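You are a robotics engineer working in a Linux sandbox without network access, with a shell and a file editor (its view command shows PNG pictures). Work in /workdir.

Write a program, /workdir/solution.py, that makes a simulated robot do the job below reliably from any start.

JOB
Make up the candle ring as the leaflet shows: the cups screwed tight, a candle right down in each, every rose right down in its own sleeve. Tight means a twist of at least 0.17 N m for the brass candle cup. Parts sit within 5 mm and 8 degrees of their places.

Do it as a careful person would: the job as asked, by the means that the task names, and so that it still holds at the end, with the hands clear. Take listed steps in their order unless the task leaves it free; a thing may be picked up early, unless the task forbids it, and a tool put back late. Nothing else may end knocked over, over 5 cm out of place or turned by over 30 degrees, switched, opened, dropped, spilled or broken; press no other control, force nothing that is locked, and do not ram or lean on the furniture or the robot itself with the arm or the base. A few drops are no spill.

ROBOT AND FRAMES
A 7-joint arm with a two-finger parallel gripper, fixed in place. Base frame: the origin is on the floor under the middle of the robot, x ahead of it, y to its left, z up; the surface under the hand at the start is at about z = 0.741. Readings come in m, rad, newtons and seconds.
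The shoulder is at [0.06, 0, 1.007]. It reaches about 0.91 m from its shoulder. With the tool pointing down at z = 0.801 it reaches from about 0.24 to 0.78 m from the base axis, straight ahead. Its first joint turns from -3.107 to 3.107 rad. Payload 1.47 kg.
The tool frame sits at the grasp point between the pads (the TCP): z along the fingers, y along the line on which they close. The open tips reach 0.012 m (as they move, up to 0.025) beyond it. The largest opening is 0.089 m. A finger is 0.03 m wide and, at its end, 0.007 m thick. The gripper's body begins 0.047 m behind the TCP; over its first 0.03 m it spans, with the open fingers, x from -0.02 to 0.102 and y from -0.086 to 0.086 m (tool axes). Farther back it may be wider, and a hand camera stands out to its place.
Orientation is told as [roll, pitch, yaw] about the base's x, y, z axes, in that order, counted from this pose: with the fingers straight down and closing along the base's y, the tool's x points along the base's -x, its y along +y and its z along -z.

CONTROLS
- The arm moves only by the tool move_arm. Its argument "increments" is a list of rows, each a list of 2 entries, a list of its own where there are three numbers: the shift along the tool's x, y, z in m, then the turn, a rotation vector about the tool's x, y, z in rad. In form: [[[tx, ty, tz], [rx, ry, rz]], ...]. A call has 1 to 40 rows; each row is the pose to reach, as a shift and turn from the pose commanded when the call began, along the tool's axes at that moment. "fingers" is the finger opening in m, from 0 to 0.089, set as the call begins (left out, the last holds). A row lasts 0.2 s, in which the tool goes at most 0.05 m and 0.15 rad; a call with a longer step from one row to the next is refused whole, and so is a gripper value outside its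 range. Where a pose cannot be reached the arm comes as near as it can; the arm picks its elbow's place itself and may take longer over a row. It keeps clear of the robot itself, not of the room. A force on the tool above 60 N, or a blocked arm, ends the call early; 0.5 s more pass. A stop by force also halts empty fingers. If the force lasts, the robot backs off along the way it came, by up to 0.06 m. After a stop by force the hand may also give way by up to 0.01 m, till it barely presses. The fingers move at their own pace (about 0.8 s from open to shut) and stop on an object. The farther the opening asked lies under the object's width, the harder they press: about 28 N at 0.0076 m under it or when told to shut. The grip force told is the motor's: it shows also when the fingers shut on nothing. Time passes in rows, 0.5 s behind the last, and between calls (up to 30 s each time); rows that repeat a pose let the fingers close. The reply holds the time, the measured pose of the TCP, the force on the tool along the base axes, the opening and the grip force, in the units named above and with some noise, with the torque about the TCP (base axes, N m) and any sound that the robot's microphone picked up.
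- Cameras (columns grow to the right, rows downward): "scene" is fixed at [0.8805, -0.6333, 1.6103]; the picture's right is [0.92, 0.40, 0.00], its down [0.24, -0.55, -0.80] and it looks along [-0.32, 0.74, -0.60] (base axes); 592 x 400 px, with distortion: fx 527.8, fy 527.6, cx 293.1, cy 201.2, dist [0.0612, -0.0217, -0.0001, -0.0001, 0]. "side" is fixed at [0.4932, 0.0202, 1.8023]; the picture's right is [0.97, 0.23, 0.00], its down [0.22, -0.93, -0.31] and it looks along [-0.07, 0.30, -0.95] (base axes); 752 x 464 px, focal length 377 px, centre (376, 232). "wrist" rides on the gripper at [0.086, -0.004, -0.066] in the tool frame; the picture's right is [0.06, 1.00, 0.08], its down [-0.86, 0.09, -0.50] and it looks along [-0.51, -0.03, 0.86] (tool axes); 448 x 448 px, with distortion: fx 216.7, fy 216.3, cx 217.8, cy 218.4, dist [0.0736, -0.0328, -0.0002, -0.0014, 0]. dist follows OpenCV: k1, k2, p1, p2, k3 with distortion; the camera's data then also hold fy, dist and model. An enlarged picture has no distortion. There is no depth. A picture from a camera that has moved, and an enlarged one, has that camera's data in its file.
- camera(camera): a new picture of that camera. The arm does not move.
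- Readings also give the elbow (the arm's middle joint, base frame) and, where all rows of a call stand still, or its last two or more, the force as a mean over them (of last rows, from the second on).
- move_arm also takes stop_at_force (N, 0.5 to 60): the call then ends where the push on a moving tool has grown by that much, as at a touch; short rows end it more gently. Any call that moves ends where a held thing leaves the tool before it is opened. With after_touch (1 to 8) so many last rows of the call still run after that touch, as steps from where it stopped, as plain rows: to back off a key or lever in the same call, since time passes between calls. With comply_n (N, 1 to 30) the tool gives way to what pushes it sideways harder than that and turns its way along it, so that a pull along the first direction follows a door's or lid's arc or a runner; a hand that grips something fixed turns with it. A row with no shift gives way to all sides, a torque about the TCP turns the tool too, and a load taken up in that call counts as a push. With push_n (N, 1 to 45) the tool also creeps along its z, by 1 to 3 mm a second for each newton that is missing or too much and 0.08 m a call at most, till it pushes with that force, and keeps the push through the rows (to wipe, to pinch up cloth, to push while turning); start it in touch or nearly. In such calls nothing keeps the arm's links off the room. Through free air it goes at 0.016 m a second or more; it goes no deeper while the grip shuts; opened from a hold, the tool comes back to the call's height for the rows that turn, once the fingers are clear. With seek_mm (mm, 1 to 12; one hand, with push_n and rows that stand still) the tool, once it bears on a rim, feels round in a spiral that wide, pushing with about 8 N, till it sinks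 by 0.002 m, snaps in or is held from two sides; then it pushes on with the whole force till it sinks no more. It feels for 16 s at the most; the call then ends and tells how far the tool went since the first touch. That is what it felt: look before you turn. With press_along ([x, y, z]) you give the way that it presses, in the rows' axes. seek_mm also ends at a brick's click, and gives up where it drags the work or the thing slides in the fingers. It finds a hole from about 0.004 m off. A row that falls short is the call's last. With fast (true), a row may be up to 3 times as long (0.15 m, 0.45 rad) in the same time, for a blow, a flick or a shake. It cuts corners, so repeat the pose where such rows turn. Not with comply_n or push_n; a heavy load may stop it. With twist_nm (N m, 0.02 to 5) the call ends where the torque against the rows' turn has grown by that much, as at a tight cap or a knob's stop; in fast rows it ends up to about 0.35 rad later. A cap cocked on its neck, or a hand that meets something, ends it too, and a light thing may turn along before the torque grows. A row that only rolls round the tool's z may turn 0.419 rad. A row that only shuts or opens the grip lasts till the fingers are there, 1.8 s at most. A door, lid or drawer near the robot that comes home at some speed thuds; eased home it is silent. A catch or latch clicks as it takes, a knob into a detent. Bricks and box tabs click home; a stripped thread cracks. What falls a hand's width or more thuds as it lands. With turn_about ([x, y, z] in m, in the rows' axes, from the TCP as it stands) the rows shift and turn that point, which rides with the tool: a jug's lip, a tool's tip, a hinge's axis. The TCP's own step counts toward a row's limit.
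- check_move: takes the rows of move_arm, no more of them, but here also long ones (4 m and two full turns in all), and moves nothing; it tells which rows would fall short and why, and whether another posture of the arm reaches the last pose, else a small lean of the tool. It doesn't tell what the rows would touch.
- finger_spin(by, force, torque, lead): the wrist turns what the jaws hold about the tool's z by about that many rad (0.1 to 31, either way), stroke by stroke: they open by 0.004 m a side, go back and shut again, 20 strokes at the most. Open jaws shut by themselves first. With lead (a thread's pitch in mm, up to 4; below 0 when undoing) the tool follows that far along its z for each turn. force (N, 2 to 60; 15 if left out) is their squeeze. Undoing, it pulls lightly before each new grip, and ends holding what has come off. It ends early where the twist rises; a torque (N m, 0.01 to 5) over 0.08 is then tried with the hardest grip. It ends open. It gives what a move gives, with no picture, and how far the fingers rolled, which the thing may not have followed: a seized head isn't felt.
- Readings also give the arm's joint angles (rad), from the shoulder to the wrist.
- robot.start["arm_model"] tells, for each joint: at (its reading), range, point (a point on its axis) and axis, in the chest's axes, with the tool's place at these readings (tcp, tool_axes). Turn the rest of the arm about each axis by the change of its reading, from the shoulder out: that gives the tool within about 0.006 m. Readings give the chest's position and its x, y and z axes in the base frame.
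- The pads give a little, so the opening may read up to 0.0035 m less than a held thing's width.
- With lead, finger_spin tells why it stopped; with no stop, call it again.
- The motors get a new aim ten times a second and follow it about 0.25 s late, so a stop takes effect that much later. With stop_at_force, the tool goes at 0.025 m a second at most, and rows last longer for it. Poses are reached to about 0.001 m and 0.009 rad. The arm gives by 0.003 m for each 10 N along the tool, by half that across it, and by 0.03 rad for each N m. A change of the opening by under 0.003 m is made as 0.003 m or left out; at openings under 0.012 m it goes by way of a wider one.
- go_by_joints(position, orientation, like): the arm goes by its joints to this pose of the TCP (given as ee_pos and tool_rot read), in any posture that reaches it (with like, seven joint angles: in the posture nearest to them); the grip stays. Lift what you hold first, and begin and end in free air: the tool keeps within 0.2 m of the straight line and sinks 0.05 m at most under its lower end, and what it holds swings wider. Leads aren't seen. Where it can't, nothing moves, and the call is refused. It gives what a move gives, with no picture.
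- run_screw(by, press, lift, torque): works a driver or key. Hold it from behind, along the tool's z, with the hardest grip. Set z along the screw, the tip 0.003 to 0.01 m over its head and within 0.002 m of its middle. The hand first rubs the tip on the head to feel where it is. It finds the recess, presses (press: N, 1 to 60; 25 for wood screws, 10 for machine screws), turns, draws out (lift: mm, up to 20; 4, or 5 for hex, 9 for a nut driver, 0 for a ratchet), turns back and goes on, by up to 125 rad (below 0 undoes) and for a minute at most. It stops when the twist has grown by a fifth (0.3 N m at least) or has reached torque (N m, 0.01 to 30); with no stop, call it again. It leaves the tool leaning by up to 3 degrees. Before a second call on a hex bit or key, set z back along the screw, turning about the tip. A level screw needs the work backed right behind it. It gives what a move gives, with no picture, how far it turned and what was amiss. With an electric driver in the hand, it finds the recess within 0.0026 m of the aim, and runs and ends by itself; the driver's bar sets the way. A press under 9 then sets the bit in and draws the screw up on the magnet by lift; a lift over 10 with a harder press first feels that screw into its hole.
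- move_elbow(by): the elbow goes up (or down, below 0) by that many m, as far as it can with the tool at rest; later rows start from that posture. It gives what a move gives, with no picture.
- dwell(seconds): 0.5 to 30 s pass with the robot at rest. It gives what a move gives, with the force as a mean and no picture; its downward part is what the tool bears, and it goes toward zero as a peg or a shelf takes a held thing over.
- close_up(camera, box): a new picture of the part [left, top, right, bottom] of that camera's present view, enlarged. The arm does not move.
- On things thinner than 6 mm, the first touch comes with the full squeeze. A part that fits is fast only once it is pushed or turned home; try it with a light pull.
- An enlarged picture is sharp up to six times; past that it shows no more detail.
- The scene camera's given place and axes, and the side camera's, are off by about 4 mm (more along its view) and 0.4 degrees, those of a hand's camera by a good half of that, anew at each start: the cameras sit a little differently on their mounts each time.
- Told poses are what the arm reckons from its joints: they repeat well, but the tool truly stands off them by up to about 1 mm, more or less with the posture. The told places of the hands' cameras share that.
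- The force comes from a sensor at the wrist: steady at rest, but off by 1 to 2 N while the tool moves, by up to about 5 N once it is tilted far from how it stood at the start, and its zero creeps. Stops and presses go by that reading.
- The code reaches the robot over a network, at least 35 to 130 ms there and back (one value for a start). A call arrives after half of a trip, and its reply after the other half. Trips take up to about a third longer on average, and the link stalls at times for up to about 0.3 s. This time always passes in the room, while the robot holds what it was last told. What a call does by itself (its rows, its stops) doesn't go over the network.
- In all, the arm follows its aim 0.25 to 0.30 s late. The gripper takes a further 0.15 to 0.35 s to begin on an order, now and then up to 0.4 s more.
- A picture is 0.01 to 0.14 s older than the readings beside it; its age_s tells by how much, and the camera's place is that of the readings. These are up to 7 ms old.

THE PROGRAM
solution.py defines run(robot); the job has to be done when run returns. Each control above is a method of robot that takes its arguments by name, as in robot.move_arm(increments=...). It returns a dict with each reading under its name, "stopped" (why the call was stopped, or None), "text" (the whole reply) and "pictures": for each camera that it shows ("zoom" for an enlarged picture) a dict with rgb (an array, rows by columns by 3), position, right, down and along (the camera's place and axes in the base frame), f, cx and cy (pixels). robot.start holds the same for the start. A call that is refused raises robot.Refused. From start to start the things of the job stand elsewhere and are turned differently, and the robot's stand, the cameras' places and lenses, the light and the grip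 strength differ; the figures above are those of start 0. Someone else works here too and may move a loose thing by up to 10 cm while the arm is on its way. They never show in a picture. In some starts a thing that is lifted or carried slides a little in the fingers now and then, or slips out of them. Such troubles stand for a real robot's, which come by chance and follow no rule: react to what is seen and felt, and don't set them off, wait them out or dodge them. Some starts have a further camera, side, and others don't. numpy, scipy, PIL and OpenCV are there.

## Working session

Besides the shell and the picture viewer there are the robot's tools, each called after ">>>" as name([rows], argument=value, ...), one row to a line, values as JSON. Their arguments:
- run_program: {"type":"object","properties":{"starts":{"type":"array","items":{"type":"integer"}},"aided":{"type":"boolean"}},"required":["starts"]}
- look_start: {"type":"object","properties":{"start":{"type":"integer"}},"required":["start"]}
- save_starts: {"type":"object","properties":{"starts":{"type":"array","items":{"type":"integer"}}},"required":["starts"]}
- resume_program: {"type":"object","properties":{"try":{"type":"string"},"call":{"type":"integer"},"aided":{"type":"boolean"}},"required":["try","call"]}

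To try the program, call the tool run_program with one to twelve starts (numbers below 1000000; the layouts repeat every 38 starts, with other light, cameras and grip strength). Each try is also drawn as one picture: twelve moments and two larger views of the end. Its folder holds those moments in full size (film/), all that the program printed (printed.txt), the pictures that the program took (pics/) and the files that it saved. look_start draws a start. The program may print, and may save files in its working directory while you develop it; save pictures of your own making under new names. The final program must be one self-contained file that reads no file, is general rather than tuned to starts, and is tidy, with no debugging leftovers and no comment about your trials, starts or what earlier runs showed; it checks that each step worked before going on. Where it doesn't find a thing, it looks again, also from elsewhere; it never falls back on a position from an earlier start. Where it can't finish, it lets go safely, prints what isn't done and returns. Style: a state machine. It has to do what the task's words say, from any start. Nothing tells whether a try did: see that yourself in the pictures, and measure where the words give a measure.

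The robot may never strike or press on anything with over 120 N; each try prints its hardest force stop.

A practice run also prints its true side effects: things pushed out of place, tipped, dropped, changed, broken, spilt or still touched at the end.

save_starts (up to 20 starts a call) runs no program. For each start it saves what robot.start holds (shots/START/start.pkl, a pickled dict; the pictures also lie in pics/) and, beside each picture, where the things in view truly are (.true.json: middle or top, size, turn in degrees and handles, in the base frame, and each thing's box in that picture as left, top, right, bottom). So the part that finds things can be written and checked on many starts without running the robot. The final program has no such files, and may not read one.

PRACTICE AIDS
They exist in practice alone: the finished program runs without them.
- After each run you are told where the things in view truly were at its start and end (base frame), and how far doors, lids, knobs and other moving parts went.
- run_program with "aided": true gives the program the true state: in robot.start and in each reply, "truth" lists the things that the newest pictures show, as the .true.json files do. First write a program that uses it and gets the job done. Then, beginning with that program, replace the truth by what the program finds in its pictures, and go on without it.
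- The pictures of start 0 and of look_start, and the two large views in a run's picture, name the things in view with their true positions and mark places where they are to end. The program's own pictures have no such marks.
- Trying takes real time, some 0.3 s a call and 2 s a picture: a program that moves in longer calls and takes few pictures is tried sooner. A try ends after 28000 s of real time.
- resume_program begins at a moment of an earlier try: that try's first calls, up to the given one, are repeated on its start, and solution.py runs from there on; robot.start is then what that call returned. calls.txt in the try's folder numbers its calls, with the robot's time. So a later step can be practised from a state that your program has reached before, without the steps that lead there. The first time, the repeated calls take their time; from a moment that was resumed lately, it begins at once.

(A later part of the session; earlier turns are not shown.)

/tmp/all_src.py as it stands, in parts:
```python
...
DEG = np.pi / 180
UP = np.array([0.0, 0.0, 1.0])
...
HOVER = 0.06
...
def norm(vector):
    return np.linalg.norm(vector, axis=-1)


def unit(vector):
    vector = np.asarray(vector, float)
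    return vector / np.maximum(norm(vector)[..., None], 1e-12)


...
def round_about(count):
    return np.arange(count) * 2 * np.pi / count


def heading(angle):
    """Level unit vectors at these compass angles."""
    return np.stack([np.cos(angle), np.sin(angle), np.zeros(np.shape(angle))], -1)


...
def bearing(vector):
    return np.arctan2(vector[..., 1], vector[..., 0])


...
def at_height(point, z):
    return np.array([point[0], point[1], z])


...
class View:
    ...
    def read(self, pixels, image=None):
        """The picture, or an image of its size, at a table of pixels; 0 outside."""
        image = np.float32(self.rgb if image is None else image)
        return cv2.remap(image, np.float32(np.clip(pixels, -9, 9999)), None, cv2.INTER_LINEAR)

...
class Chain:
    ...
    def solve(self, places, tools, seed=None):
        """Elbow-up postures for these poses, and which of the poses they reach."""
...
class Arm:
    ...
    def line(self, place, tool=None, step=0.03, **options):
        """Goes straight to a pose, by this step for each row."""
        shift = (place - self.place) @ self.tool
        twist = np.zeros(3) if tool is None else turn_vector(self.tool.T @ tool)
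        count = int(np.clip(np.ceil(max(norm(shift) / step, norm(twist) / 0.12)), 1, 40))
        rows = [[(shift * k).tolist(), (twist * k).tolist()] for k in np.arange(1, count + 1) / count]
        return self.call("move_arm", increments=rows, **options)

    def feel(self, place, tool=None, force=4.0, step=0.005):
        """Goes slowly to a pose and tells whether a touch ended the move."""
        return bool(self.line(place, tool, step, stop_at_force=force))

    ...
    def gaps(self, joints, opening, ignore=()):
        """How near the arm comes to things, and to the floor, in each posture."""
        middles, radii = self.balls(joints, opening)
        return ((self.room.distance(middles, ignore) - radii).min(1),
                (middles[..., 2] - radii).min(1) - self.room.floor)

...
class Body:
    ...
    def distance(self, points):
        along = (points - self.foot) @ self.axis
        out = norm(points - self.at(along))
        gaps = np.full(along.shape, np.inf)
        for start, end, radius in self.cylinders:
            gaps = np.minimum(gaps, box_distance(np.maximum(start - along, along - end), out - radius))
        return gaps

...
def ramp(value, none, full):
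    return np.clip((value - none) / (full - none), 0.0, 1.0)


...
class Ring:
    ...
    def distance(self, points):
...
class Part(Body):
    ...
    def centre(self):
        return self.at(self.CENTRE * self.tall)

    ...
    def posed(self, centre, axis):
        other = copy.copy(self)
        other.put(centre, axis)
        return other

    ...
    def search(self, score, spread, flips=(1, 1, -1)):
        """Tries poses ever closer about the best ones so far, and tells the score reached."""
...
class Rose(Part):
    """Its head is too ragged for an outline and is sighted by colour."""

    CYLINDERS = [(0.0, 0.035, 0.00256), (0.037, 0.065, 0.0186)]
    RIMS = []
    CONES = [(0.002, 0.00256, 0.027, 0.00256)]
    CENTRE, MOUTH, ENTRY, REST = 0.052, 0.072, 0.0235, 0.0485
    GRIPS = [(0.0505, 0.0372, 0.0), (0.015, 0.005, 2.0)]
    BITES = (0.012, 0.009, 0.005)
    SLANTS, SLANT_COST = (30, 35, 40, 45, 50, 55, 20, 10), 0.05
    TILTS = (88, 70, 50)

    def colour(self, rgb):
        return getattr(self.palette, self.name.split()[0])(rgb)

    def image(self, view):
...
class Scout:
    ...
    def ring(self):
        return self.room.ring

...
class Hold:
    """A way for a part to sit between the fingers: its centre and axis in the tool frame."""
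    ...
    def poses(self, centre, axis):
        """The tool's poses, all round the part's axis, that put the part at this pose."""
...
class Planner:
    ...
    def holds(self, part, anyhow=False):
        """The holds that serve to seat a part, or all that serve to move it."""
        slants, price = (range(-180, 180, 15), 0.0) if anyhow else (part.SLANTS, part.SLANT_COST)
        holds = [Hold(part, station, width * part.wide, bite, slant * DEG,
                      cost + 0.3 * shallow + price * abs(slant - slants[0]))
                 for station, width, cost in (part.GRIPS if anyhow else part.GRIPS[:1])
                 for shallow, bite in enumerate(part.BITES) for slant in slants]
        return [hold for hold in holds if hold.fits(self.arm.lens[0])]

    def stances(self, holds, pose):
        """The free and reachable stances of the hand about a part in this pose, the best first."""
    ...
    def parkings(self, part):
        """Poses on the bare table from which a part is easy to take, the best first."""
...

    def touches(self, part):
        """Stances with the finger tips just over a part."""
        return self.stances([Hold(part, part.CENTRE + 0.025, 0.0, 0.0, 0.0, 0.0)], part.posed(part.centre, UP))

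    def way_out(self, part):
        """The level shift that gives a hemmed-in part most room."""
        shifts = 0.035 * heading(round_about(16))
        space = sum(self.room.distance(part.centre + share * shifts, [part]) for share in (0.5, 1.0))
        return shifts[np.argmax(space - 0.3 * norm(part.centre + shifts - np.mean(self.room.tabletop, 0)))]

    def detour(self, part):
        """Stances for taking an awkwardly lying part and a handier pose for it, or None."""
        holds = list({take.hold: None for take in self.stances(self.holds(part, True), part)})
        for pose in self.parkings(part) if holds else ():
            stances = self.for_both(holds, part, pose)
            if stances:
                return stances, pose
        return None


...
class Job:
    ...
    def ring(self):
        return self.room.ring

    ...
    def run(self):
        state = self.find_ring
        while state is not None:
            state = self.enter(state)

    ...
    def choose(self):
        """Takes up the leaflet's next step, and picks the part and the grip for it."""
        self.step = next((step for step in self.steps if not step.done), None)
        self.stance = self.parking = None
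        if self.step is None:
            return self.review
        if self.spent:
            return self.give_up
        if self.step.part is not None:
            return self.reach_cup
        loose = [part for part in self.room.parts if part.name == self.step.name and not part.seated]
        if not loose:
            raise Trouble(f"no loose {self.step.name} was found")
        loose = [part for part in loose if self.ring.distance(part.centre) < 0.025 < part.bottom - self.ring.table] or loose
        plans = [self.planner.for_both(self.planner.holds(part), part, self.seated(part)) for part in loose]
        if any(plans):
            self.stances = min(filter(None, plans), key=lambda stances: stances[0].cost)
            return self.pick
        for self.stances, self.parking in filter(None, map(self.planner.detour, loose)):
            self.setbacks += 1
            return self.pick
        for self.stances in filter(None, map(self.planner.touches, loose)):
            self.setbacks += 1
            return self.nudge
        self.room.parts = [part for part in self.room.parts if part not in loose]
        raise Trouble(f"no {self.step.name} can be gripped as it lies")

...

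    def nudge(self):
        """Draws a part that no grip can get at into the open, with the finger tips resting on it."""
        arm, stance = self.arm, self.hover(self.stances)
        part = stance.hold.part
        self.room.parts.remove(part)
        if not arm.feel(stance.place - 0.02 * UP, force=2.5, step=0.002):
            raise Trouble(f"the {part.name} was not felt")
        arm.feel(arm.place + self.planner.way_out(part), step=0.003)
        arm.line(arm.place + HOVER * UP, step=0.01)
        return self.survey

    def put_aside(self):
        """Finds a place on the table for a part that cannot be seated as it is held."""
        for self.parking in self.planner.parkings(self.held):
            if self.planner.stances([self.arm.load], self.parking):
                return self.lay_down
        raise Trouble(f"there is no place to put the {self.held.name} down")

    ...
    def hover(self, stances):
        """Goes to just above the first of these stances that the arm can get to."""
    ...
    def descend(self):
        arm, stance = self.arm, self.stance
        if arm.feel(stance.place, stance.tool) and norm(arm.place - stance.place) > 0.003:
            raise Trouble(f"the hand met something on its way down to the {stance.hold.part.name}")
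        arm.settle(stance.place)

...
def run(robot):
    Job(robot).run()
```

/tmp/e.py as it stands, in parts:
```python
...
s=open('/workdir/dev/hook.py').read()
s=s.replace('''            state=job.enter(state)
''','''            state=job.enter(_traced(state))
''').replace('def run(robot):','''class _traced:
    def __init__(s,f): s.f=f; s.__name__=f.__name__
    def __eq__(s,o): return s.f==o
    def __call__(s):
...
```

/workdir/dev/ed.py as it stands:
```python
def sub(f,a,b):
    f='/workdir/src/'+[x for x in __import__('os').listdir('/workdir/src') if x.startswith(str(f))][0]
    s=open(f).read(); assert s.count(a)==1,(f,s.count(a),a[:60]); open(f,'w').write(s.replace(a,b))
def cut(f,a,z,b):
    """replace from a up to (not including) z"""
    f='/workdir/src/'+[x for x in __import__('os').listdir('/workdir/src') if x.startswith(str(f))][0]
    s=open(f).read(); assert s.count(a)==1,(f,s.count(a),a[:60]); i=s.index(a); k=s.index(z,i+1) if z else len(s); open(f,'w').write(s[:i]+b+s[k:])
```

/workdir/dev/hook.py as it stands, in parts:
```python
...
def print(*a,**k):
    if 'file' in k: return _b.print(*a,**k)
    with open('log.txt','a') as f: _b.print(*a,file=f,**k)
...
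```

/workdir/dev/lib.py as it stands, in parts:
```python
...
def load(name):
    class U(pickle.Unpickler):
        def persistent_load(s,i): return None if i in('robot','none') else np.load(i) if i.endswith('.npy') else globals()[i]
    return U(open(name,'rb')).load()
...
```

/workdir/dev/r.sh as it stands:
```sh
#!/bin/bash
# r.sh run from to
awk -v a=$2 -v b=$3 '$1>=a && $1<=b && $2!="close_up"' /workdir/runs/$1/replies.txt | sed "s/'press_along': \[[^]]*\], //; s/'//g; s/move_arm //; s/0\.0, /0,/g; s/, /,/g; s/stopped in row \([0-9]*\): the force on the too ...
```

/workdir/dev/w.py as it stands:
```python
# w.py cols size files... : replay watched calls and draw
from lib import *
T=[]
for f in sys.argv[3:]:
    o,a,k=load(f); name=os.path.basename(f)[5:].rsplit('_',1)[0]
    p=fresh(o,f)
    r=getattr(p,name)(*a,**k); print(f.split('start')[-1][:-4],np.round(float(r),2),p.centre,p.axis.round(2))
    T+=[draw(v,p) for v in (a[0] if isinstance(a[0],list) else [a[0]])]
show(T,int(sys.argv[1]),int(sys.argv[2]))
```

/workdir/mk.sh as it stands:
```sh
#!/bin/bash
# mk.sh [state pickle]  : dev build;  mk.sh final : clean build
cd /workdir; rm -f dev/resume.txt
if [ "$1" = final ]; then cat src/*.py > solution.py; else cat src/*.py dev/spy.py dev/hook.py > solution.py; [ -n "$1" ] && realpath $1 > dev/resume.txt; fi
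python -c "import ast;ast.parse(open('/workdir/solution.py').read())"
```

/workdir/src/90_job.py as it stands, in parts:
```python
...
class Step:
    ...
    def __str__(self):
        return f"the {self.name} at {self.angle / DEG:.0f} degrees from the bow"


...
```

>>> resume_program(try="023_start3", call=677, aided=true)

```text
start 3: the program ran to its end; ended at 1156 s after 7 calls; force stops 0; side effects: none; picture: runs/024_start3/film.png
truly, at the start (base frame, m): vine candle ring middle [0.457, -0.159, 0.748], turned 74.0 degrees; cream taper candle middle [0.481, -0.377, 0.78], turned -130.0 degrees; cream taper candle middle [0.454, -0.443, 0.78], turned -86.0 degrees; cream taper candle middle [0.427, -0.509, 0.78], turned 62.0 degrees; pink rose pick middle [0.293, 0.152, 0.732], turned 179.0 degrees; purple rose pick middle [0.369, 0.248, 0.732], turned -50.0 degrees; yellow rose pick middle [0.632, 0.144, 0.732], turned 37.0 degrees; yellow rose pick middle [0.31, 0.241, 0.732], turned -113.0 degrees; purple rose pick middle [0.609, 0.047, 0.732], turned -158.0 degrees; pink rose pick middle [0.312, 0.059, 0.732], turned 90.0 degrees; brass candle cup middle [0.375, -0.38, 0.731], turned -91.0 degrees; brass candle cup middle [0.336, -0.442, 0.731], turned -60.0 degrees; brass candle cup middle [0.347, -0.611, 0.731], turned 42.0 degrees; candle block middle [0.454, -0.443, 0.727], turned -113.0 degrees
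truly, at the end (base frame, m): vine candle ring middle [0.457, -0.159, 0.748], turned 74.0 degrees; cream taper candle middle [0.484, -0.306, 0.722], turned -38.0 degrees; cream taper candle middle [0.454, -0.443, 0.78], turned -86.0 degrees; cream taper candle middle [0.416, -0.077, 0.773], turned 168.0 degrees; pink rose pick middle [0.364, -0.2, 0.792], turned -109.0 degrees; purple rose pick middle [0.366, 0.263, 0.726], turned -37.0 degrees; yellow rose pick middle [0.642, 0.151, 0.732], turned 40.0 degrees; yellow rose pick middle [0.31, 0.241, 0.732], turned -113.0 degrees; purple rose pick middle [0.612, 0.052, 0.726], turned -148.0 degrees; pink rose pick middle [0.614, 0.127, 0.745], turned -95.0 degrees; brass candle cup middle [0.459, -0.159, 0.743], turned -64.0 degrees; brass candle cup middle [0.605, 0.005, 0.731], turned -33.0 degrees; brass candle cup middle [0.479, -0.255, 0.785], turned -120.0 degrees; rose pick block middle [0.438, 0.14, 0.726], turned -94.0 degrees; tumbler middle [0.655, 0.341, 0.759], turned 1.0 degrees
```

```bash
cd /workdir && ./mk.sh && df -h . | tail -1 && du -sh runs
```

```text
/dev/vda        252G  7.3G   74G   9% /
5.6G	runs
```

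>>> run_program(starts=[0,2,3,4,5,6], aided=true)

```text
start 0: the program ran to its end; ended at 1285 s after 833 calls; force stops 0; side effects: none; picture: runs/025_start0/film.png
truly, at the start (base frame, m): vine candle ring middle [0.426, 0.332, 0.777], turned 133.0 degrees; cream taper candle middle [0.538, 0.207, 0.809], turned -86.0 degrees; cream taper candle middle [0.591, 0.163, 0.809], turned 178.0 degrees; cream taper candle middle [0.645, 0.12, 0.809], turned -66.0 degrees; pink rose pick middle [0.229, 0.635, 0.76], turned 128.0 degrees; yellow rose pick middle [0.034, 0.51, 0.76], turned -163.0 degrees; purple rose pick middle [0.344, 0.568, 0.76], turned -11.0 degrees; purple rose pick middle [0.104, 0.363, 0.76], turned 54.0 degrees; yellow rose pick middle [0.268, 0.498, 0.76], turned 63.0 degrees; pink rose pick middle [0.148, 0.658, 0.76], turned 175.0 degrees; brass candle cup middle [0.504, 0.141, 0.76], turned -122.0 degrees; brass candle cup middle [0.546, 0.089, 0.76], turned -57.0 degrees; brass candle cup middle [0.606, -0.024, 0.76], turned -62.0 degrees; candle block middle [0.591, 0.163, 0.756], turned -39.0 degrees
truly, at the end (base frame, m):

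start 2: the program ran to its end; ended at 1526 s after 936 calls; force stops 0; side effects: none; picture: runs/025_start2/film.png
truly, at the start (base frame, m): vine candle ring middle [0.373, 0.336, 0.765], turned -58.0 degrees; cream taper candle middle [0.561, 0.252, 0.796], turned 44.0 degrees; cream taper candle middle [0.616, 0.203, 0.796], turned -173.0 degrees; cream taper candle middle [0.672, 0.153, 0.796], turned -30.0 degrees; pink rose pick middle [0.195, 0.277, 0.762], turned 141.0 degrees; yellow rose pick middle [0.261, 0.66, 0.762], turned 156.0 degrees; purple rose pick middle [0.131, 0.339, 0.762], turned 166.0 degrees; purple rose pick middle [0.269, 0.476, 0.744], turned -119.0 degrees; yellow rose pick middle [-0.006, 0.623, 0.762], turned 85.0 degrees; pink rose pick middle [0.02, 0.441, 0.762], turned 1.0 degrees; brass candle cup middle [0.41, 0.143, 0.748], turned 77.0 degrees; brass candle cup middle [0.562, 0.138, 0.748], turned -13.0 degrees; brass candle cup middle [0.506, 0.048, 0.748], turned -162.0 degrees; candle block middle [0.616, 0.203, 0.745], turned -42.0 degrees; boxwood topiary middle [0.674, 0.365, 0.793], turned -71.0 degrees
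truly, at the end (base frame, m): vine candle ring middle [0.372, 0.335, 0.765], turned -59.0 degrees; cream taper candle middle [0.561, 0.252, 0.796], turned 44.0 degrees; cream taper candle middle [0.616, 0.203, 0.796], turned -173.0 degrees; cream taper candle middle [0.672, 0.153, 0.796], turned -30.0 degrees; pink rose pick middle [0.476, 0.321, 0.807], turned 37.0 degrees; yellow rose pick middle [0.336, 0.433, 0.807], turned 51.0 degrees; purple rose pick middle [0.309, 0.256, 0.807], turned 166.0 degrees; purple rose pick middle [0.274, 0.492, 0.744], turned -129.0 degrees; yellow rose pick middle [0.443, 0.258, 0.807], turned -140.0 degrees; pink rose pick middle [0.407, 0.434, 0.807], turned -104.0 degrees; brass candle cup middle [0.376, 0.232, 0.801], turned 176.0 degrees; brass candle cup middle [0.283, 0.386, 0.801], turned 111.0 degrees; brass candle cup middle [0.462, 0.39, 0.801], turned -42.0 degrees; candle ring leaflet middle [0.503, 0.625, 0.858], turned -43.0 degrees; rose pick block middle [0.129, 0.493, 0.744], turned -42.0 degrees; boxwood topiary middle [0.674, 0.365, 0.793], turned -71.0 degrees

start 3: the program ran to its end; ended at 1094 s after 699 calls; force stops 0; side effects: none; picture: runs/025_start3/film.png
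truly, at the start (base frame, m): vine candle ring middle [0.457, -0.159, 0.748], turned 74.0 degrees; cream taper candle middle [0.481, -0.377, 0.78], turned -130.0 degrees; cream taper candle middle [0.454, -0.443, 0.78], turned -86.0 degrees; cream taper candle middle [0.427, -0.509, 0.78], turned 62.0 degrees; pink rose pick middle [0.293, 0.152, 0.732], turned 179.0 degrees; purple rose pick middle [0.369, 0.248, 0.732], turned -50.0 degrees; yellow rose pick middle [0.632, 0.144, 0.732], turned 37.0 degrees; yellow rose pick middle [0.31, 0.241, 0.732], turned -113.0 degrees; purple rose pick middle [0.609, 0.047, 0.732], turned -158.0 degrees; pink rose pick middle [0.312, 0.059, 0.732], turned 90.0 degrees; brass candle cup middle [0.375, -0.38, 0.731], turned -91.0 degrees; brass candle cup middle [0.336, -0.442, 0.731], turned -60.0 degrees; brass candle cup middle [0.347, -0.611, 0.731], turned 42.0 degrees; candle block middle [0.454, -0.443, 0.727], turned -113.0 degrees
truly, at the end (base frame, m): vine candle ring middle [0.456, -0.159, 0.748], turned 74.0 degrees; cream taper candle middle [0.526, -0.09, 0.839], turned -100.0 degrees; cream taper candle middle [0.478, -0.256, 0.839], turned -71.0 degrees; cream taper candle middle [0.359, -0.131, 0.839], turned 92.0 degrees; pink rose pick middle [0.4, -0.075, 0.792], turned -43.0 degrees; purple rose pick middle [0.411, -0.247, 0.792], turned -45.0 degrees; yellow rose pick middle [0.535, -0.218, 0.792], turned 135.0 degrees; yellow rose pick middle [0.553, -0.151, 0.792], turned 24.0 degrees; purple rose pick middle [0.465, -0.06, 0.792], turned -30.0 degrees; pink rose pick middle [0.364, -0.199, 0.792], turned -180.0 degrees; brass candle cup middle [0.526, -0.089, 0.785], turned 123.0 degrees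; brass candle cup middle [0.359, -0.131, 0.785], turned 134.0 degrees; brass candle cup middle [0.478, -0.255, 0.785], turned -125.0 degrees; rose pick block middle [0.438, 0.14, 0.726], turned -94.0 degrees

start 4: the program ran to its end; ended at 1496 s after 970 calls; force stops 0; side effects: none; picture: runs/025_start4/film.png
truly, at the start (base frame, m): vine candle ring middle [0.437, -0.036, 0.781], turned -103.0 degrees; cream taper candle middle [0.488, -0.226, 0.819], turned 105.0 degrees; cream taper candle middle [0.506, -0.298, 0.819], turned -105.0 degrees; cream taper candle middle [0.523, -0.371, 0.819], turned -106.0 degrees; pink rose pick middle [0.313, 0.278, 0.758], turned 27.0 degrees; yellow rose pick middle [0.286, 0.318, 0.757], turned -81.0 degrees; purple rose pick middle [0.416, 0.428, 0.758], turned -140.0 degrees; purple rose pick middle [0.532, 0.155, 0.758], turned -111.0 degrees; yellow rose pick middle [0.253, 0.156, 0.758], turned 50.0 degrees; pink rose pick middle [0.478, 0.356, 0.777], turned 173.0 degrees; brass candle cup middle [0.328, -0.198, 0.76], turned 40.0 degrees; brass candle cup middle [0.399, -0.332, 0.76], turned -87.0 degrees; brass candle cup middle [0.228, -0.365, 0.76], turned 77.0 degrees; rose pick block middle [0.41, 0.251, 0.754], turned -96.0 degrees; terracotta pot middle [0.634, 0.273, 0.785], turned 7.0 degrees
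truly, at the end (base frame, m): vine candle ring middle [0.436, -0.036, 0.781], turned -104.0 degrees; cream taper candle middle [0.366, -0.112, 0.892], turned 119.0 degrees; cream taper candle middle [0.54, -0.061, 0.892], turned -15.0 degrees; cream taper candle middle [0.409, 0.065, 0.892], turned -61.0 degrees; pink rose pick middle [0.533, 0.009, 0.834], turned 135.0 degrees; yellow rose pick middle [0.479, 0.061, 0.834], turned 135.0 degrees; purple rose pick middle [0.334, -0.047, 0.834], turned -76.0 degrees; purple rose pick middle [0.351, 0.023, 0.834], turned -45.0 degrees; yellow rose pick middle [0.431, -0.142, 0.834], turned 14.0 degrees; pink rose pick middle [0.499, -0.12, 0.834], turned 113.0 degrees; brass candle cup middle [0.54, -0.061, 0.825], turned 62.0 degrees; brass candle cup middle [0.408, 0.065, 0.825], turned -34.0 degrees; brass candle cup middle [0.365, -0.112, 0.825], turned 115.0 degrees; candle ring leaflet middle [0.75, -0.135, 0.882], turned -99.0 degrees; terracotta pot middle [0.634, 0.273, 0.785], turned 7.0 degrees; rose pick block middle [0.41, 0.25, 0.754], turned -96.0 degrees

start 5: the program ran to its end; ended at 951 s after 596 calls; force stops 0; side effects: none; picture: runs/025_start5/film.png
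truly, at the start (base frame, m): 
truly, at the end (base frame, m):

start 6: the program ran to its end; ended at 1119 s after 715 calls; force stops 0; side effects: none; picture: runs/025_start6/film.png
truly, at the start (base frame, m): vine candle ring middle [0.425, 0.398, 0.833], turned -31.0 degrees; cream taper candle middle [0.658, 0.33, 0.866], turned 120.0 degrees; cream taper candle middle [0.678, 0.256, 0.866], turned -139.0 degrees; cream taper candle middle [0.697, 0.182, 0.866], turned -133.0 degrees; pink rose pick middle [0.248, 0.343, 0.829], turned 99.0 degrees; yellow rose pick middle [0.165, 0.436, 0.829], turned 61.0 degrees; purple rose pick middle [0.335, 0.67, 0.829], turned -57.0 degrees; purple rose pick middle [0.284, 0.73, 0.829], turned 34.0 degrees; yellow rose pick middle [0.346, 0.588, 0.829], turned -35.0 degrees; pink rose pick middle [-0.01, 0.632, 0.829], turned 134.0 degrees; brass candle cup middle [0.509, 0.236, 0.815], turned 30.0 degrees; brass candle cup middle [0.577, 0.141, 0.815], turned -120.0 degrees; brass candle cup middle [0.563, 0.06, 0.815], turned 7.0 degrees; rose pick block middle [0.188, 0.588, 0.81], turned -46.0 degrees; candle ring leaflet middle [0.624, 0.625, 0.934], turned -43.0 degrees; candle block middle [0.678, 0.256, 0.811], turned -75.0 degrees
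truly, at the end (base frame, m): vine candle ring middle [0.425, 0.397, 0.833], turned -32.0 degrees; cream taper candle middle [0.482, 0.489, 0.929], turned 134.0 degrees; cream taper candle middle [0.477, 0.304, 0.929], turned -64.0 degrees; cream taper candle middle [0.319, 0.402, 0.929], turned -87.0 degrees; pink rose pick middle [0.529, 0.432, 0.879], turned 113.0 degrees; yellow rose pick middle [0.345, 0.468, 0.879], turned 136.0 degrees; purple rose pick middle [0.403, 0.292, 0.879], turned 167.0 degrees; purple rose pick middle [0.341, 0.332, 0.879], turned -71.0 degrees; yellow rose pick middle [0.526, 0.36, 0.879], turned -110.0 degrees; pink rose pick middle [0.41, 0.505, 0.879], turned 89.0 degrees; brass candle cup middle [0.477, 0.303, 0.871], turned 178.0 degrees; brass candle cup middle [0.483, 0.49, 0.871], turned 43.0 degrees; brass candle cup middle [0.318, 0.401, 0.871], turned -175.0 degrees; candle block middle [0.678, 0.256, 0.811], turned -75.0 degrees; candle ring leaflet middle [0.624, 0.625, 0.934], turned -43.0 degrees
```

```bash
cd /workdir; cat > dev/s.sh <<'E'
#!/bin/bash
# s.sh run... : only what is out of the ordinary
for r in "$@"; do echo "== $r"; python - $r <<'P'
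import sys,re
L=open(f'/workdir/runs/{sys.argv[1]}/log.txt').read().split('\n'); last=None; tw=[]
for l in L:
    l=l.replace(' degrees from the bow','').replace(' the ',' ')
    if ' pick ' in l and l.startswith('['): last=l; continue
    m=re.search(r'dip sunk (\S+) -> (\S+) of (\S+)',l)
    if m and abs(float(m[2])-float(m[3]))<2.5: continue
    m=re.search(r'seen \d+ \D+ ([\d.]+) ',l)
    if m and float(m[1])>=0.8: continue
    m=re.search(r'hold ([\d.]+) \[(.*?)\]',l)
    if m and float(m[1])>=0.7 and max(abs(float(x)) for x in m[2].split())<5: continue
    m=re.search(r'ring \[.*?\] \[(.*?)\] (\S+)',l)
    if m and max(abs(float(x)) for x in m[1].split())<2 and abs(float(m[2]))<1.5: continue
    if 'twists' in l: tw.append(l.split(' idle')[0].split()[-2:]); continue
    if re.search(r' turned | plan | icons | recover |ring motion|steps \[',l) or not l: continue
    if last and not l.startswith('['): print(last); last=None
    print(re.sub(' +',' ',l)[:150])
print('twists',*['/'.join(t) for t in tw])
P
done
E
chmod +x dev/s.sh; dev/s.sh 025_start{0,2,3,4,5,6}
```

```text
== 025_start0
[26 survey 26s] None
 steps ('cup', 'pink rose', 'yellow rose', 'purple rose', 'candle') ['purple rose', 'yellow rose', 'pink rose', 'pink rose', 'yellow rose', 'purple ro
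[158 pick 211s] cup at 60 slant 0 cost 1.14
 NOT SHOWN 164 cup
pick: cup is no longer where it was
[164 survey 219s] cup at 60
[440 lay_down 791s] pink rose at 140
[448 survey 805s] pink rose at 140
[500 pick 872s] pink rose at 140 slant 50 cost 2.82
 dip sunk -2.6 -> -2.5 of 23.5 off [-0.2 -0.2]
[534 lay_down 933s] pink rose at 220
[542 survey 948s] pink rose at 220
[594 pick 1017s] pink rose at 220 slant 50 cost 2.58
 ring [ 20 100 220 260 180 100 220 260 60 180] [ 2.2 -1.9 -0.9] 0.06 res 1.0
[744 pick 1199s] candle at 60 slant 0 cost 0.39
 dip sunk 18.2 -> 18.3 of 22.0 off [0.5 0.5]
 pressed 10 18.5
 pressed 20 18.6
[825 review 1305s] None
[833 finish 1311s] None
[802 pick 1276s] candle at 300 slant 0 cost 0.53
The candle ring is made up.
twists 34/32 32/29 31/29
== 025_start2
[25 survey 29s] None
 steps ('cup', 'pink rose', 'yellow rose', 'purple rose', 'candle') ['purple rose', 'yellow rose', 'pink rose', 'pink rose', 'yellow rose', 'purple ro
[403 pick 781s] yellow rose at 100 slant 30 cost 0.46
 ring [100 60 100 60] [ 2.5 0.9 -0.4] 0.03 res 0.9
[484 nudge 901s] purple rose at 340
[490 survey 911s] purple rose at 340
[541 nudge 985s] purple rose at 340
[546 survey 997s] purple rose at 340
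[597 nudge 1066s] purple rose at 340
[602 survey 1075s] purple rose at 340
[654 nudge 1135s] purple rose at 340
[659 survey 1145s] purple rose at 340
[710 nudge 1206s] purple rose at 340
[715 survey 1215s] purple rose at 340
[767 nudge 1279s] purple rose at 340
[772 survey 1289s] purple rose at 340
[823 nudge 1349s] purple rose at 340
[828 survey 1357s] purple rose at 340
[879 nudge 1418s] purple rose at 340
[884 survey 1426s] purple rose at 340
[935 give_up 1484s] purple rose at 340
[936 finish 1487s] purple rose at 340
[458 pick 860s] purple rose at 20 slant 30 cost 0.39
Not done: purple rose at 340; candle at 60; candle at 180; candle at 300
twists 30/29 32/32 29/30
== 025_start3
[26 survey 27s] None
 steps ('cup', 'pink rose', 'purple rose', 'yellow rose', 'candle') ['yellow rose', 'purple rose', 'pink rose', 'pink rose', 'purple rose', 'yellow ro
[465 nudge 838s] purple rose at 260
[470 survey 849s] purple rose at 260
[521 pick 924s] purple rose at 260 slant 40 cost 4.19
 dip sunk 0.6 -> 0.7 of 23.3 off [-0. 0.2]
[657 pick 1130s] candle at 300 slant 0 cost 0.89
 dip sunk 18.9 -> 18.9 of 21.8 off [ 0.5 -0.8]
[684 review 1163s] None
[695 finish 1172s] None
The candle ring is made up.
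twists 34/30 37/36 31/30
== 025_start4
[25 survey 27s] None
 steps ('cup', 'pink rose', 'yellow rose', 'purple rose', 'candle') ['purple rose', 'yellow rose', 'pink rose', 'pink rose', 'yellow rose', 'purple ro
 seen 94 candle 0.76 [ 0.5064 -0.2977 0.8324] [ 0. -0. 1.]
 seen 100 candle 0.56 [ 0.4891 -0.2248 0.8325] [-0. -0.01 1. ]
 seen 116 yellow rose 0.77 [0.273 0.1446 0.76 ] [ 0.79 -0.61 0.05]
 seen 137 yellow rose 0.75 [0.2618 0.3138 0.7564] [-0.99 -0.15 0.01]
 seen 149 pink rose 0.63 [0.4777 0.3539 0.7985] [-0. -0.12 0.99]
[164 pick 269s] cup at 60 slant 0 cost 1.44
pick: fingers did not shut on cup
[176 survey 285s] cup at 60
[356 pick 639s] cup at 300 slant 0 cost 0.52
 ring [260 340 300 260 340 300] [-2. 0.9 -0.8] 0.07 res 1.1
[423 pick 794s] pink rose at 140 slant 30 cost 0.93
 dip sunk 0.4 -> 0.4 of 28.0 off [1.2 0. ]
[457 pick 842s] pink rose at 220 slant 105 cost 5.81
 NOT SHOWN 463 pink rose
pick: pink rose is no longer where it was
[463 survey 848s] pink rose at 220
[524 pick 940s] pink rose at 220 slant 40 cost 4.58
 dip sunk -2.4 -> -2.4 of 28.0 off [-0.3 -0.3]
[566 pick 1001s] yellow rose at 100 slant 40 cost 2.94
 dip sunk 19.5 -> 19.9 of 28.0 off [-0.6 2.4]
 pressed 10 26.2
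 ring [ 20 340 60] [ 0.1 -2.2 0. ] -0.14 res 0.7
 NOT SHOWN 598 yellow rose
let_go: yellow rose did not stay in its seat
[602 survey 1058s] yellow rose at 100
[656 pick 1120s] yellow rose at 100 slant 55 cost 3.74
 ring [100 100 60] [ 1.6 -3.6 0.6] -0.55 res 0.8
 dip sunk 21.1 -> 23.2 of 28.0 off [0. 0.]
 pressed 10 27.9
[700 lay_down 1176s] yellow rose at 260
[705 survey 1184s] yellow rose at 260
[758 pick 1246s] yellow rose at 260 slant 40 cost 2.53
 ring [260 180 300 260 300] [-1.2 3.3 -0.5] 0.24 res 1.5
[784 pick 1284s] purple rose at 20 slant 40 cost 2.56
 ring [ 20 340 60 20 340 60] [-2.6 -0.7 0.6] 0.39 res 0.6
 dip sunk 20.7 -> 24.8 of 28.0 off [-0.6 -0.1]
 pressed 10 29.1
[880 pick 1405s] candle at 180 slant 0 cost 0.61
 ring [180 180] [ 0.9 -0.3 -2.7] -0.03 res 0.4
 dip sunk 20.4 -> 20.5 of 26.2 off [ 0.6 -0.1]
 pressed 10 20.3
 pressed 20 20.8
press_home: candle went 21 mm down, not 26 mm
 ring [180 180] [ 0.8 -0.1 4. ] 0.04 res 2.1
[927 pick 1465s] candle at 300 slant 0 cost 0.52
 dip sunk 22.2 -> 22.2 of 26.2 off [0.8 0.2]
 pressed 10 22.2
 pressed 20 22.3
[961 review 1506s] None
[970 finish 1514s] None
The candle ring is made up.
twists 86/83 65/62 61/58
== 025_start5
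[28 survey 27s] None
 steps ('cup', 'pink rose', 'yellow rose', 'purple rose', 'candle') ['purple rose', 'yellow rose', 'pink rose', 'pink rose', 'yellow rose', 'purple ro
 seen 148 purple rose 0.69 [0.243 0.587 0.7222] [-0.02 0.01 1. ]
[524 pick 910s] candle at 180 slant -10 cost 0.80
 dip sunk 16.1 -> 16.1 of 19.4 off [0.5 0.4]
 pressed 10 16.1
 pressed 20 16.2
[588 review 1006s] None
[596 finish 1014s] None
[558 pick 959s] candle at 300 slant -20 cost 1.18
The candle ring is made up.
twists 48/48 56/52 37/37
== 025_start6
[25 survey 25s] None
 steps ('cup', 'pink rose', 'yellow rose', 'purple rose', 'candle') ['purple rose', 'yellow rose', 'pink rose', 'pink rose', 'yellow rose', 'purple ro
[290 pick 539s] cup at 300 slant 0 cost 0.86
pick: fingers did not shut on cup
[296 survey 546s] cup at 300
[348 pick 615s] cup at 300 slant 0 cost 0.63
 ring [260 340 60 300] [ 0. -2. -0.1] -0.58 res 0.7
[482 pick 862s] yellow rose at 100 slant 30 cost 0.36
 ring [100 60 100 60] [ 2.1 2.1 -0.2] -0.68 res 1.4
[593 pick 1026s] candle at 60 slant 0 cost 0.63
 hold 0.96 [-5.5 -0.3 -2.9] [ 0.02 -0.01 -1. ] 0.0195
 dip sunk 6.0 -> 6.0 of 22.9 off [0.4 0.2]
 dip sunk 28.0 -> 28.0 of 22.9 off [-0.7 -2.3]
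press_home: candle went 28 mm down, not 23 mm
[645 pick 1089s] candle at 180 slant 0 cost 0.55
 dip sunk 20.3 -> 20.3 of 22.9 off [0.3 0.5]
[707 review 1157s] None
[715 finish 1165s] None
[677 pick 1124s] candle at 300 slant 0 cost 0.58
The candle ring is made up.
twists 35/31 50/48 38/37
```

```bash
cd /workdir/dev && ls ../runs/025_start2/w | grep measure_purple; python w.py 6 250 $(ls ../runs/025_start2/w/*measure_purplerose* | sed -n '1,4p'); grep purple ../runs/025_start2/truth.txt | cut -c1-80; cat > /tmp/a.py <<'E'
exec(open('/workdir/dev/lib.py').read())
j=load(sys.argv[1])
p=[p for p in j.room.parts if p.name==sys.argv[2] and not p.seated][0]
print(p.centre,p.axis,j.ring.table,j.ring.wide,j.ring.tall,'ring',j.ring.distance(p.centre),'blocks',[b.distance(p.centre) for b in j.room.blocks], 'all',j.room.distance(p.centre[None],[p]))
arm=j.arm; pl=j.planner
for anyhow in (False,True):
  R=[]
  for h in pl.holds(p,anyhow):
    places,tools=h.poses(p.centre,p.axis); ok=tools[:,2,2]<-0.4
    if not ok.any(): continue
    q,r=arm.chain.solve(places[ok],tools[ok])
    if not r.any(): continue
    g,f=arm.gaps(q[r],h.width+0.009,[p]); g2,_=arm.gaps(q[r],h.width+0.009,[p,j.ring]); g3,_=arm.gaps(q[r],h.width+0.009,[p]+j.room.blocks)
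    k=np.minimum(g,f).argmax(); R.append((min(g[k],f[k]),g[k],f[k],np.minimum(g2,f).max(),np.minimum(g3,f).max(),h.width,h.slant/DEG,h.cost))
  print(np.array(sorted(R,reverse=True)[:4]))
print(len(j.room.spots), len(pl.stances(pl.holds(p,True),p)), len(list(pl.parkings(p))))
E
python /tmp/a.py ../runs/025_start2/st/0484_choose.pkl "purple rose"
```

```text
0146_measure_purplerose.pkl
0152_measure_purplerose.pkl
0541_measure_purplerose.pkl
0597_measure_purplerose.pkl
0654_measure_purplerose.pkl
0710_measure_purplerose.pkl
0767_measure_purplerose.pkl
0823_measure_purplerose.pkl
0879_measure_purplerose.pkl
0935_measure_purplerose.pkl
2/w/0146_measure_purplerose 0.94 [0.2736 0.4595 0.7514] [ 0.31 -0.87  0.37]
2/w/0152_measure_purplerose 1.0 [0.1297 0.3391 0.7804] [-0. -0.  1.]
2/w/0541_measure_purplerose 0.87 [0.2714 0.4622 0.7537] [ 0.26 -0.88  0.4 ]
2/w/0597_measure_purplerose 0.94 [0.2721 0.4625 0.751 ] [ 0.28 -0.89  0.36]
1 purple rose pick [0.131 0.339 0.762] [0.04, 0.04, 0.062] None
1 purple rose pick [0.269 0.476 0.744] [0.04, 0.04, 0.062] None
470 purple rose pick [0.307 0.257 0.868] [0.04, 0.04, 0.062] None
473 purple rose pick [0.266 0.267 0.886] [0.04, 0.04, 0.062] None
475 purple rose pick [0.309 0.254 0.875] [0.04, 0.04, 0.062] None
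477 purple rose pick [0.308 0.256 0.846] [0.04, 0.04, 0.062] None
484 purple rose pick [0.309 0.256 0.807] [0.04, 0.04, 0.062] None
550 purple rose pick [0.268 0.479 0.744] [0.04, 0.04, 0.062] None
663 purple rose pick [0.269 0.482 0.744] [0.04, 0.04, 0.062] None
776 purple rose pick [0.27  0.485 0.744] [0.04, 0.04, 0.062] None
888 purple rose pick [0.274 0.492 0.744] [0.04, 0.04, 0.062] None
[0.2736 0.4595 0.7515] [ 0.3119 -0.8747  0.371 ] 0.7309519149001449 1.050912915441869 0.9500000000000002 ring 0.023203166863630012 blocks [0.021089798434291512, 0.3164125216807393] all [0.0211]
[[-0.0049 -0.0049 -0.0045 -0.0049  0.0067  0.0391 55.      1.85  ]
 [-0.0052 -0.0052 -0.0051 -0.0052  0.0012  0.0391 50.      1.6   ]
 [-0.0062 -0.0062 -0.0035 -0.0062  0.0024  0.0391 55.      1.55  ]
 [-0.0063 -0.0042 -0.0063 -0.0063 -0.0008  0.0391 55.      1.25  ]]
[[ -0.003   -0.003   -0.001   -0.0028   0.0088   0.0391 -75.       0.6   ]
 [ -0.0046  -0.0046  -0.0037  -0.0046   0.0061   0.0391  90.       0.6   ]
 [ -0.0046  -0.0046  -0.0037  -0.0046   0.0061   0.0391 -90.       0.6   ]
 [ -0.0048  -0.0048  -0.004   -0.0048   0.0052   0.0391 -75.       0.3   ]]
69 0 72
```

View /workdir/v/m.png

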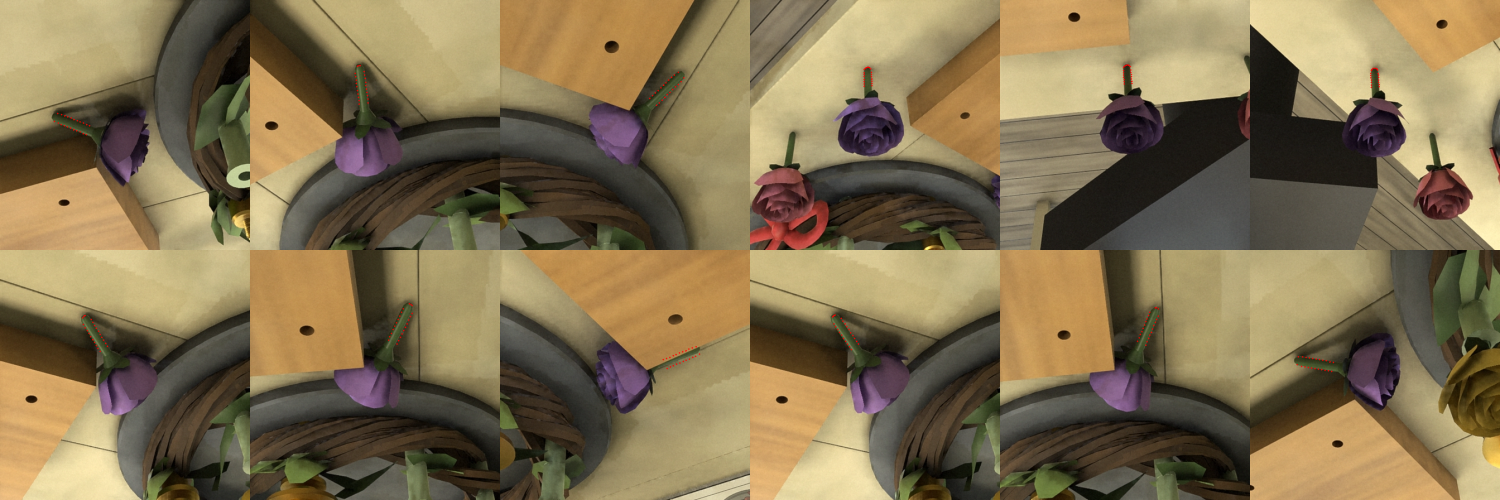

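```bash
cd /workdir && dev/r.sh 025_start2 486 490 230; dev/r.sh 025_start2 543 546 230;  dev/r.sh 025_start2 881 884 230; dev/r.sh 025_start3 467 470 230; sed -n 110,135p src/40_ring.py; grep -e block -e ring runs/025_start2/truth.txt; python - <<'E'
exec(open('/workdir/dev/lib.py').read())
j=load('/workdir/runs/025_start2/st/0484_choose.pkl')
for b in j.room.blocks: print(b.centre,b.half,bearing(b.axes[:,0])/DEG)
p=[p for p in j.room.parts if p.name=='purple rose' and not p.seated][0]
print(j.planner.way_out(p))
E
```

```text
486 go_by_joints {} 852.1 [0.273,0.4596,0.8896] [-0.002,0.001,-0.78] [-0.1,0.6,0.0] [-0.07,-0.01,0.0] 0.0196 0.1
487 go_by_joints {} 853.2 [0.2738,0.4593,0.8592] [-0.002,0.001,-0.782] [0.0,0.5,-0.5] [-0.08,-0.01,0.01] 0.0196 0.0
488 {stop_at_force: 2.5,rows: (40,[[0.0002,0.0002,0.0797],[0,0,0.0]])} 861.0 [0.2742,0.4597,0.793] [-0.002,0.001,-0.782] [-0.1,0.3,0.5] [-0.07,0.01,0.0] 0.02 0.1 TOUCH
489 {stop_at_force: 4.0,rows: (12,[[-0.0001,0.035,-0.0001],[0,0,0.0]])} 862.5 [0.2773,0.4633,0.7943] [-0.002,0.001,-0.782] [-0.2,0.3,0.9] [-0.07,0.01,0.01] 0.02 0.1 TOUCH
490 {rows: (7,[[0.0001,-0.0001,-0.06],[0,0,0.0]])} 864.6 [0.2768,0.4632,0.8528] [-0.002,0.001,-0.782] [-0.3,0.5,-0.5] [-0.06,-0.05,0.0] 0.0196 0.0
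543 go_by_joints {} 939.2 [0.2712,0.462,0.8613] [0.002,0.002,-0.785] [0.2,0.5,-0.1] [-0.08,0.01,0.01] 0.0204 0.1
544 {stop_at_force: 2.5,rows: (40,[[-0.0002,0.0001,0.0796],[0,0,0.0]])} 947.4 [0.271,0.462,0.7917] [0.0,0.002,-0.785] [0.0,0.4,0.7] [-0.1,0.03,0.0] 0.0204 0.3 TOUCH
545 {stop_at_force: 4.0,rows: (12,[[-0,0.035,-0.0],[0,0,0.0]])} 948.8 [0.2741,0.4657,0.7931] [0.0,0.002,-0.785] [-0.2,-0.4,1.6] [-0.15,0.01,0.01] 0.0204 0.7 TOUCH
546 {rows: (6,[[0.0001,0,-0.06],[0,0,0.0]])} 951.6 [0.2748,0.4652,0.8516] [0.002,0.002,-0.785] [0.3,0.7,-0.3] [-0.1,0.03,0.0] 0.0204 0.0
881 go_by_joints {} 1444.1 [0.2759,0.4694,0.8581] [-0.001,0.002,0.26] [0.4,0.4,-0.3] [-0.06,0.03,0.02] 0.0196 0.0
882 {stop_at_force: 2.5,rows: (40,[[0.0003,-0.0001,0.0798],[0,0,0.0]])} 1451.8 [0.2749,0.4696,0.7917] [-0.002,-0.002,0.26] [-0.1,0.4,0.7] [-0.08,0.0,0.03] 0.0196 0.1 TOUCH
883 {stop_at_force: 4.0,rows: (12,[[-0.0303,0.0176,0.0],[0,0,0.0]])} 1454.3 [0.2904,0.4837,0.7924] [-0.002,-0.002,0.262] [0.2,0.6,-0.2] [-0.08,0.02,0.02] 0.0196 0.1 TOUCH
884 {rows: (7,[[-0.0001,-0.0001,-0.06],[0,0,0.0]])} 1456.4 [0.2905,0.4842,0.8518] [0.0,-0.002,0.26] [0.3,0.5,-0.4] [-0.07,0.02,0.02] 0.0196 0.0
467 go_by_joints {} 754.0 [0.3542,0.2368,0.8416] [0.0,0.0,-1.829] [-0.4,-0.6,0.0] [0.08,-0.05,0.0] 0.0195 0.0
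468 {stop_at_force: 2.5,rows: (40,[[0.0002,-0.0007,0.0797],[0,0,0.0]])} 761.9 [0.3541,0.2368,0.7735] [0.0,0.0,-1.829] [0.0,-0.4,0.2] [0.06,0.01,-0.01] 0.0195 0.1 TOUCH
469 {stop_at_force: 4.0,rows: (12,[[0.0338,-0.0089,0.0],[0,0,0.0]])} 764.9 [0.3537,0.2722,0.7733] [0.0,-0.002,-1.829] [-0.3,-0.4,-0.1] [0.04,-0.06,-0.01] 0.0195 0.1
470 {rows: (6,[[-0.0001,-0,-0.06],[0,0,0.0]])} 767.6 [0.3534,0.2731,0.833] [0.0,-0.002,-1.829] [0.1,-0.2,-0.1] [0.01,0.0,0.0] 0.0195 0.0
    @property
    def table(self):
        return self.centre[2] - self.HEIGHT * self.tall

    def seat(self, angle, height=HEIGHT):
        """The point of a seat's axis at this catalogue height over the table."""
        return (self.centre + self.radius * heading(self.bow + angle)
                + UP * (height - self.HEIGHT) * self.tall)

    def plate(self):
        top, radius = 0.0096 * self.tall, 0.1319 * self.wide
        return Body(at_height(self.centre, self.table), UP, [0.0, top, radius], [top, radius])

    def distance(self, points):
        out = np.abs(norm((points - self.centre)[..., :2]) - 0.098 * self.wide)
        vine = box_distance(out - 0.026 * self.wide + 0.015, points[..., 2] - self.table - 0.053 * self.tall + 0.015)
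        posts = [Body(self.seat(angle, 0.0), UP, [0.0, top * self.tall, radius * self.wide])
                 for angles, top, radius in ((self.SLEEVES, 0.072, 0.0085), (self.STUDS, 0.066, 0.004))
                 for angle in angles]
        return np.min([vine - 0.015] + [body.distance(points) for body in posts + [self.plate()]], 0)


def find_ring(view, palette, centre, radius):
    """The ring by its sleeves and its bow, taken to lie at the level of the centre."""
    step = radius / 130
    grid = lattice(centre, 1.7 * radius, step)
1 vine candle ring [0.373 0.336 0.765] [0.277, 0.28, 0.069] None
1 candle block [0.616 0.203 0.745] [0.218, 0.055, 0.028] None
5 candle ring leaflet [0.503 0.625 0.858] [0.383, 0.168, 0.254] None
11 rose pick block [0.129 0.493 0.744] [0.218, 0.138, 0.026] None
[0.1305 0.4954 0.7308] [0.1093 0.0704 0.0271] 138.0
[0.6165 0.2044 0.7308] [0.1093 0.0284 0.0271] 138.0
[0.0247 0.0247 0.    ]
```

```bash
cd /workdir/dev && cat > /tmp/e.py <<'E'
exec(open('/workdir/dev/ed.py').read())
cut(80,'''    def touches(self, part):''','''    def detour(self, part):''','''    def shoves(self, part):
        """Stances beside a hemmed-in part from which the fingers can push it into the open, the best first."""
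        found, middle = [], np.mean(self.room.tabletop, 0)
        for way, rise in itertools.product(heading(round_about(12)), (0.0, 0.5)):
            behind = part.centre - np.outer(np.arange(0.0, 0.15, 0.002), way)
            start = behind[np.argmax(part.distance(behind) > 0.026)] + rise * part.GRIPS[0][1] / 2 * UP
            ahead = part.centre + np.outer([0.02, 0.04, 0.055], way)
            cost = 3 * ramp(self.room.distance(ahead, [part]), 0.05, 0.0).sum() + 20 * norm(ahead[-1] - middle) + rise
            found += [stance._replace(cost=stance.cost + cost)
                      for stance in self.stances([Hold(part, part.CENTRE, 0.0, 0.0, 0.0, 0.0)], part.posed(start, UP))]
        return sorted(found, key=lambda stance: stance.cost)

''')
sub(80,'''        slants, price = (range(-180, 180, 15), 0.0) if anyhow else (part.SLANTS, part.SLANT_COST)
''','''        slants, price = (range(-180, 180, 10), 0.0) if anyhow else (part.SLANTS, part.SLANT_COST)
        grips, bites = (part.GRIPS, (*part.BITES, 0.001)) if anyhow else (part.GRIPS[:1], part.BITES)
''')
sub(80,'''                 for station, width, cost in (part.GRIPS if anyhow else part.GRIPS[:1])
                 for shallow, bite in enumerate(part.BITES) for slant in slants]''','''                 for station, width, cost in grips for shallow, bite in enumerate(bites) for slant in slants]''')
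sub(50,'(0.015, 0.005, 2.0)]','(0.015, 0.005, 2.0), (0.006, 0.005, 2.5)]')
sub(90,'map(self.planner.touches, loose)','map(self.planner.shoves, loose)')
cut(90,'''    def nudge(self):''','''    def put_aside(self):''','''    def nudge(self):
        """Pushes a part that no grip can get at into the open."""
        arm, stance = self.arm, self.hover(self.stances)
        part = stance.hold.part
        self.room.parts.remove(part)
        self.planner.shunned.append(stance)
        self.descend()
        goal = at_height(part.centre, arm.place[2])
        arm.feel(goal + 0.015 * unit(goal - arm.place), force=6, step=0.003)
        arm.line(arm.place + HOVER * UP, step=0.01)
        return self.survey

''')
E
python /tmp/e.py; python /tmp/a.py ../runs/025_start2/st/0484_choose.pkl "purple rose"; python - <<'E'
exec(open('/workdir/dev/lib.py').read())
for f in ('025_start2/st/0484_choose.pkl','025_start3/st/0465_choose.pkl'):
    j=load('/workdir/runs/'+f)
    t=time.time(); print(j.choose(),time.time()-t); 
    for s in j.stances[:3]: print(s.cost,s.hold.slant/DEG,s.hold.cost,s.opening,s.tool[:,2], j.arm.gaps(s.posture,s.opening,[s.hold.part]))
    p=[p for p in j.room.parts if p.name=='purple rose' and not p.seated][0]
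    t=time.time(); S=j.planner.shoves(p); print(time.time()-t, p.centre); s=S[0]; print(s.cost,s.place-p.centre,s.opening)
E
```

```text
[0.2736 0.4595 0.7515] [ 0.3119 -0.8747  0.371 ] 0.7309519149001449 1.050912915441869 0.9500000000000002 ring 0.023203166863630012 blocks [0.021089798434291512, 0.3164125216807393] all [0.0211]
[[-0.0049 -0.0049 -0.0045 -0.0049  0.0067  0.0391 55.      1.85  ]
 [-0.0052 -0.0052 -0.0051 -0.0052  0.0012  0.0391 50.      1.6   ]
 [-0.0062 -0.0062 -0.0035 -0.0062  0.0024  0.0391 55.      1.55  ]
 [-0.0063 -0.0042 -0.0063 -0.0063 -0.0008  0.0391 55.      1.25  ]]
[[ -0.0008  -0.0008   0.0036  -0.0008   0.0115   0.0391 -70.       0.9   ]
 [ -0.0011  -0.0011   0.0008  -0.       0.0103   0.0391  80.       0.9   ]
 [ -0.0011  -0.0011   0.0008  -0.       0.0103   0.0391 -80.       0.9   ]
 [ -0.0014  -0.0014   0.0024  -0.0014   0.0024   0.0053  70.       3.4   ]]
69 2 72
<bound method Job.pick of <__main__.Job object at 0x7f5610c642f0>> 4.625450849533081
3.5437735953968232 70.0 0.8999999999999999 0.05909396045443753 [-0.2227 -0.0997 -0.9698] (array([0.0012]), array([0.012]))
3.5479461469636258 -70.0 0.8999999999999999 0.05909396045443753 [-0.2227 -0.0997 -0.9698] (array([0.0012]), array([0.012]))
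0.9908616542816162 [0.2736 0.4595 0.7515]
8.147201616680109 [-0.025  -0.0433  0.0243] 0.02
<bound method Job.pick of <__main__.Job object at 0x7f5610c3f250>> 5.619958162307739
2.7522563865131016 -70.0 0.8999999999999999 0.05745376841740886 [ 0.4013  0.0101 -0.9159] (array([0.0041]), array([0.0105]))
2.8507839793343783 70.0 0.8999999999999999 0.05745376841740886 [ 0.4013  0.0101 -0.9159] (array([0.0041]), array([0.0105]))
2.970111832142811 -80.0 0.8999999999999999 0.05745376841740886 [ 0.2764 -0.105  -0.9553] (array([0.0033]), array([0.0115]))
0.8060715198516846 [0.3536 0.2372 0.7329]
12.24969441184046 [0.035  0.0606 0.0243] 0.02
```

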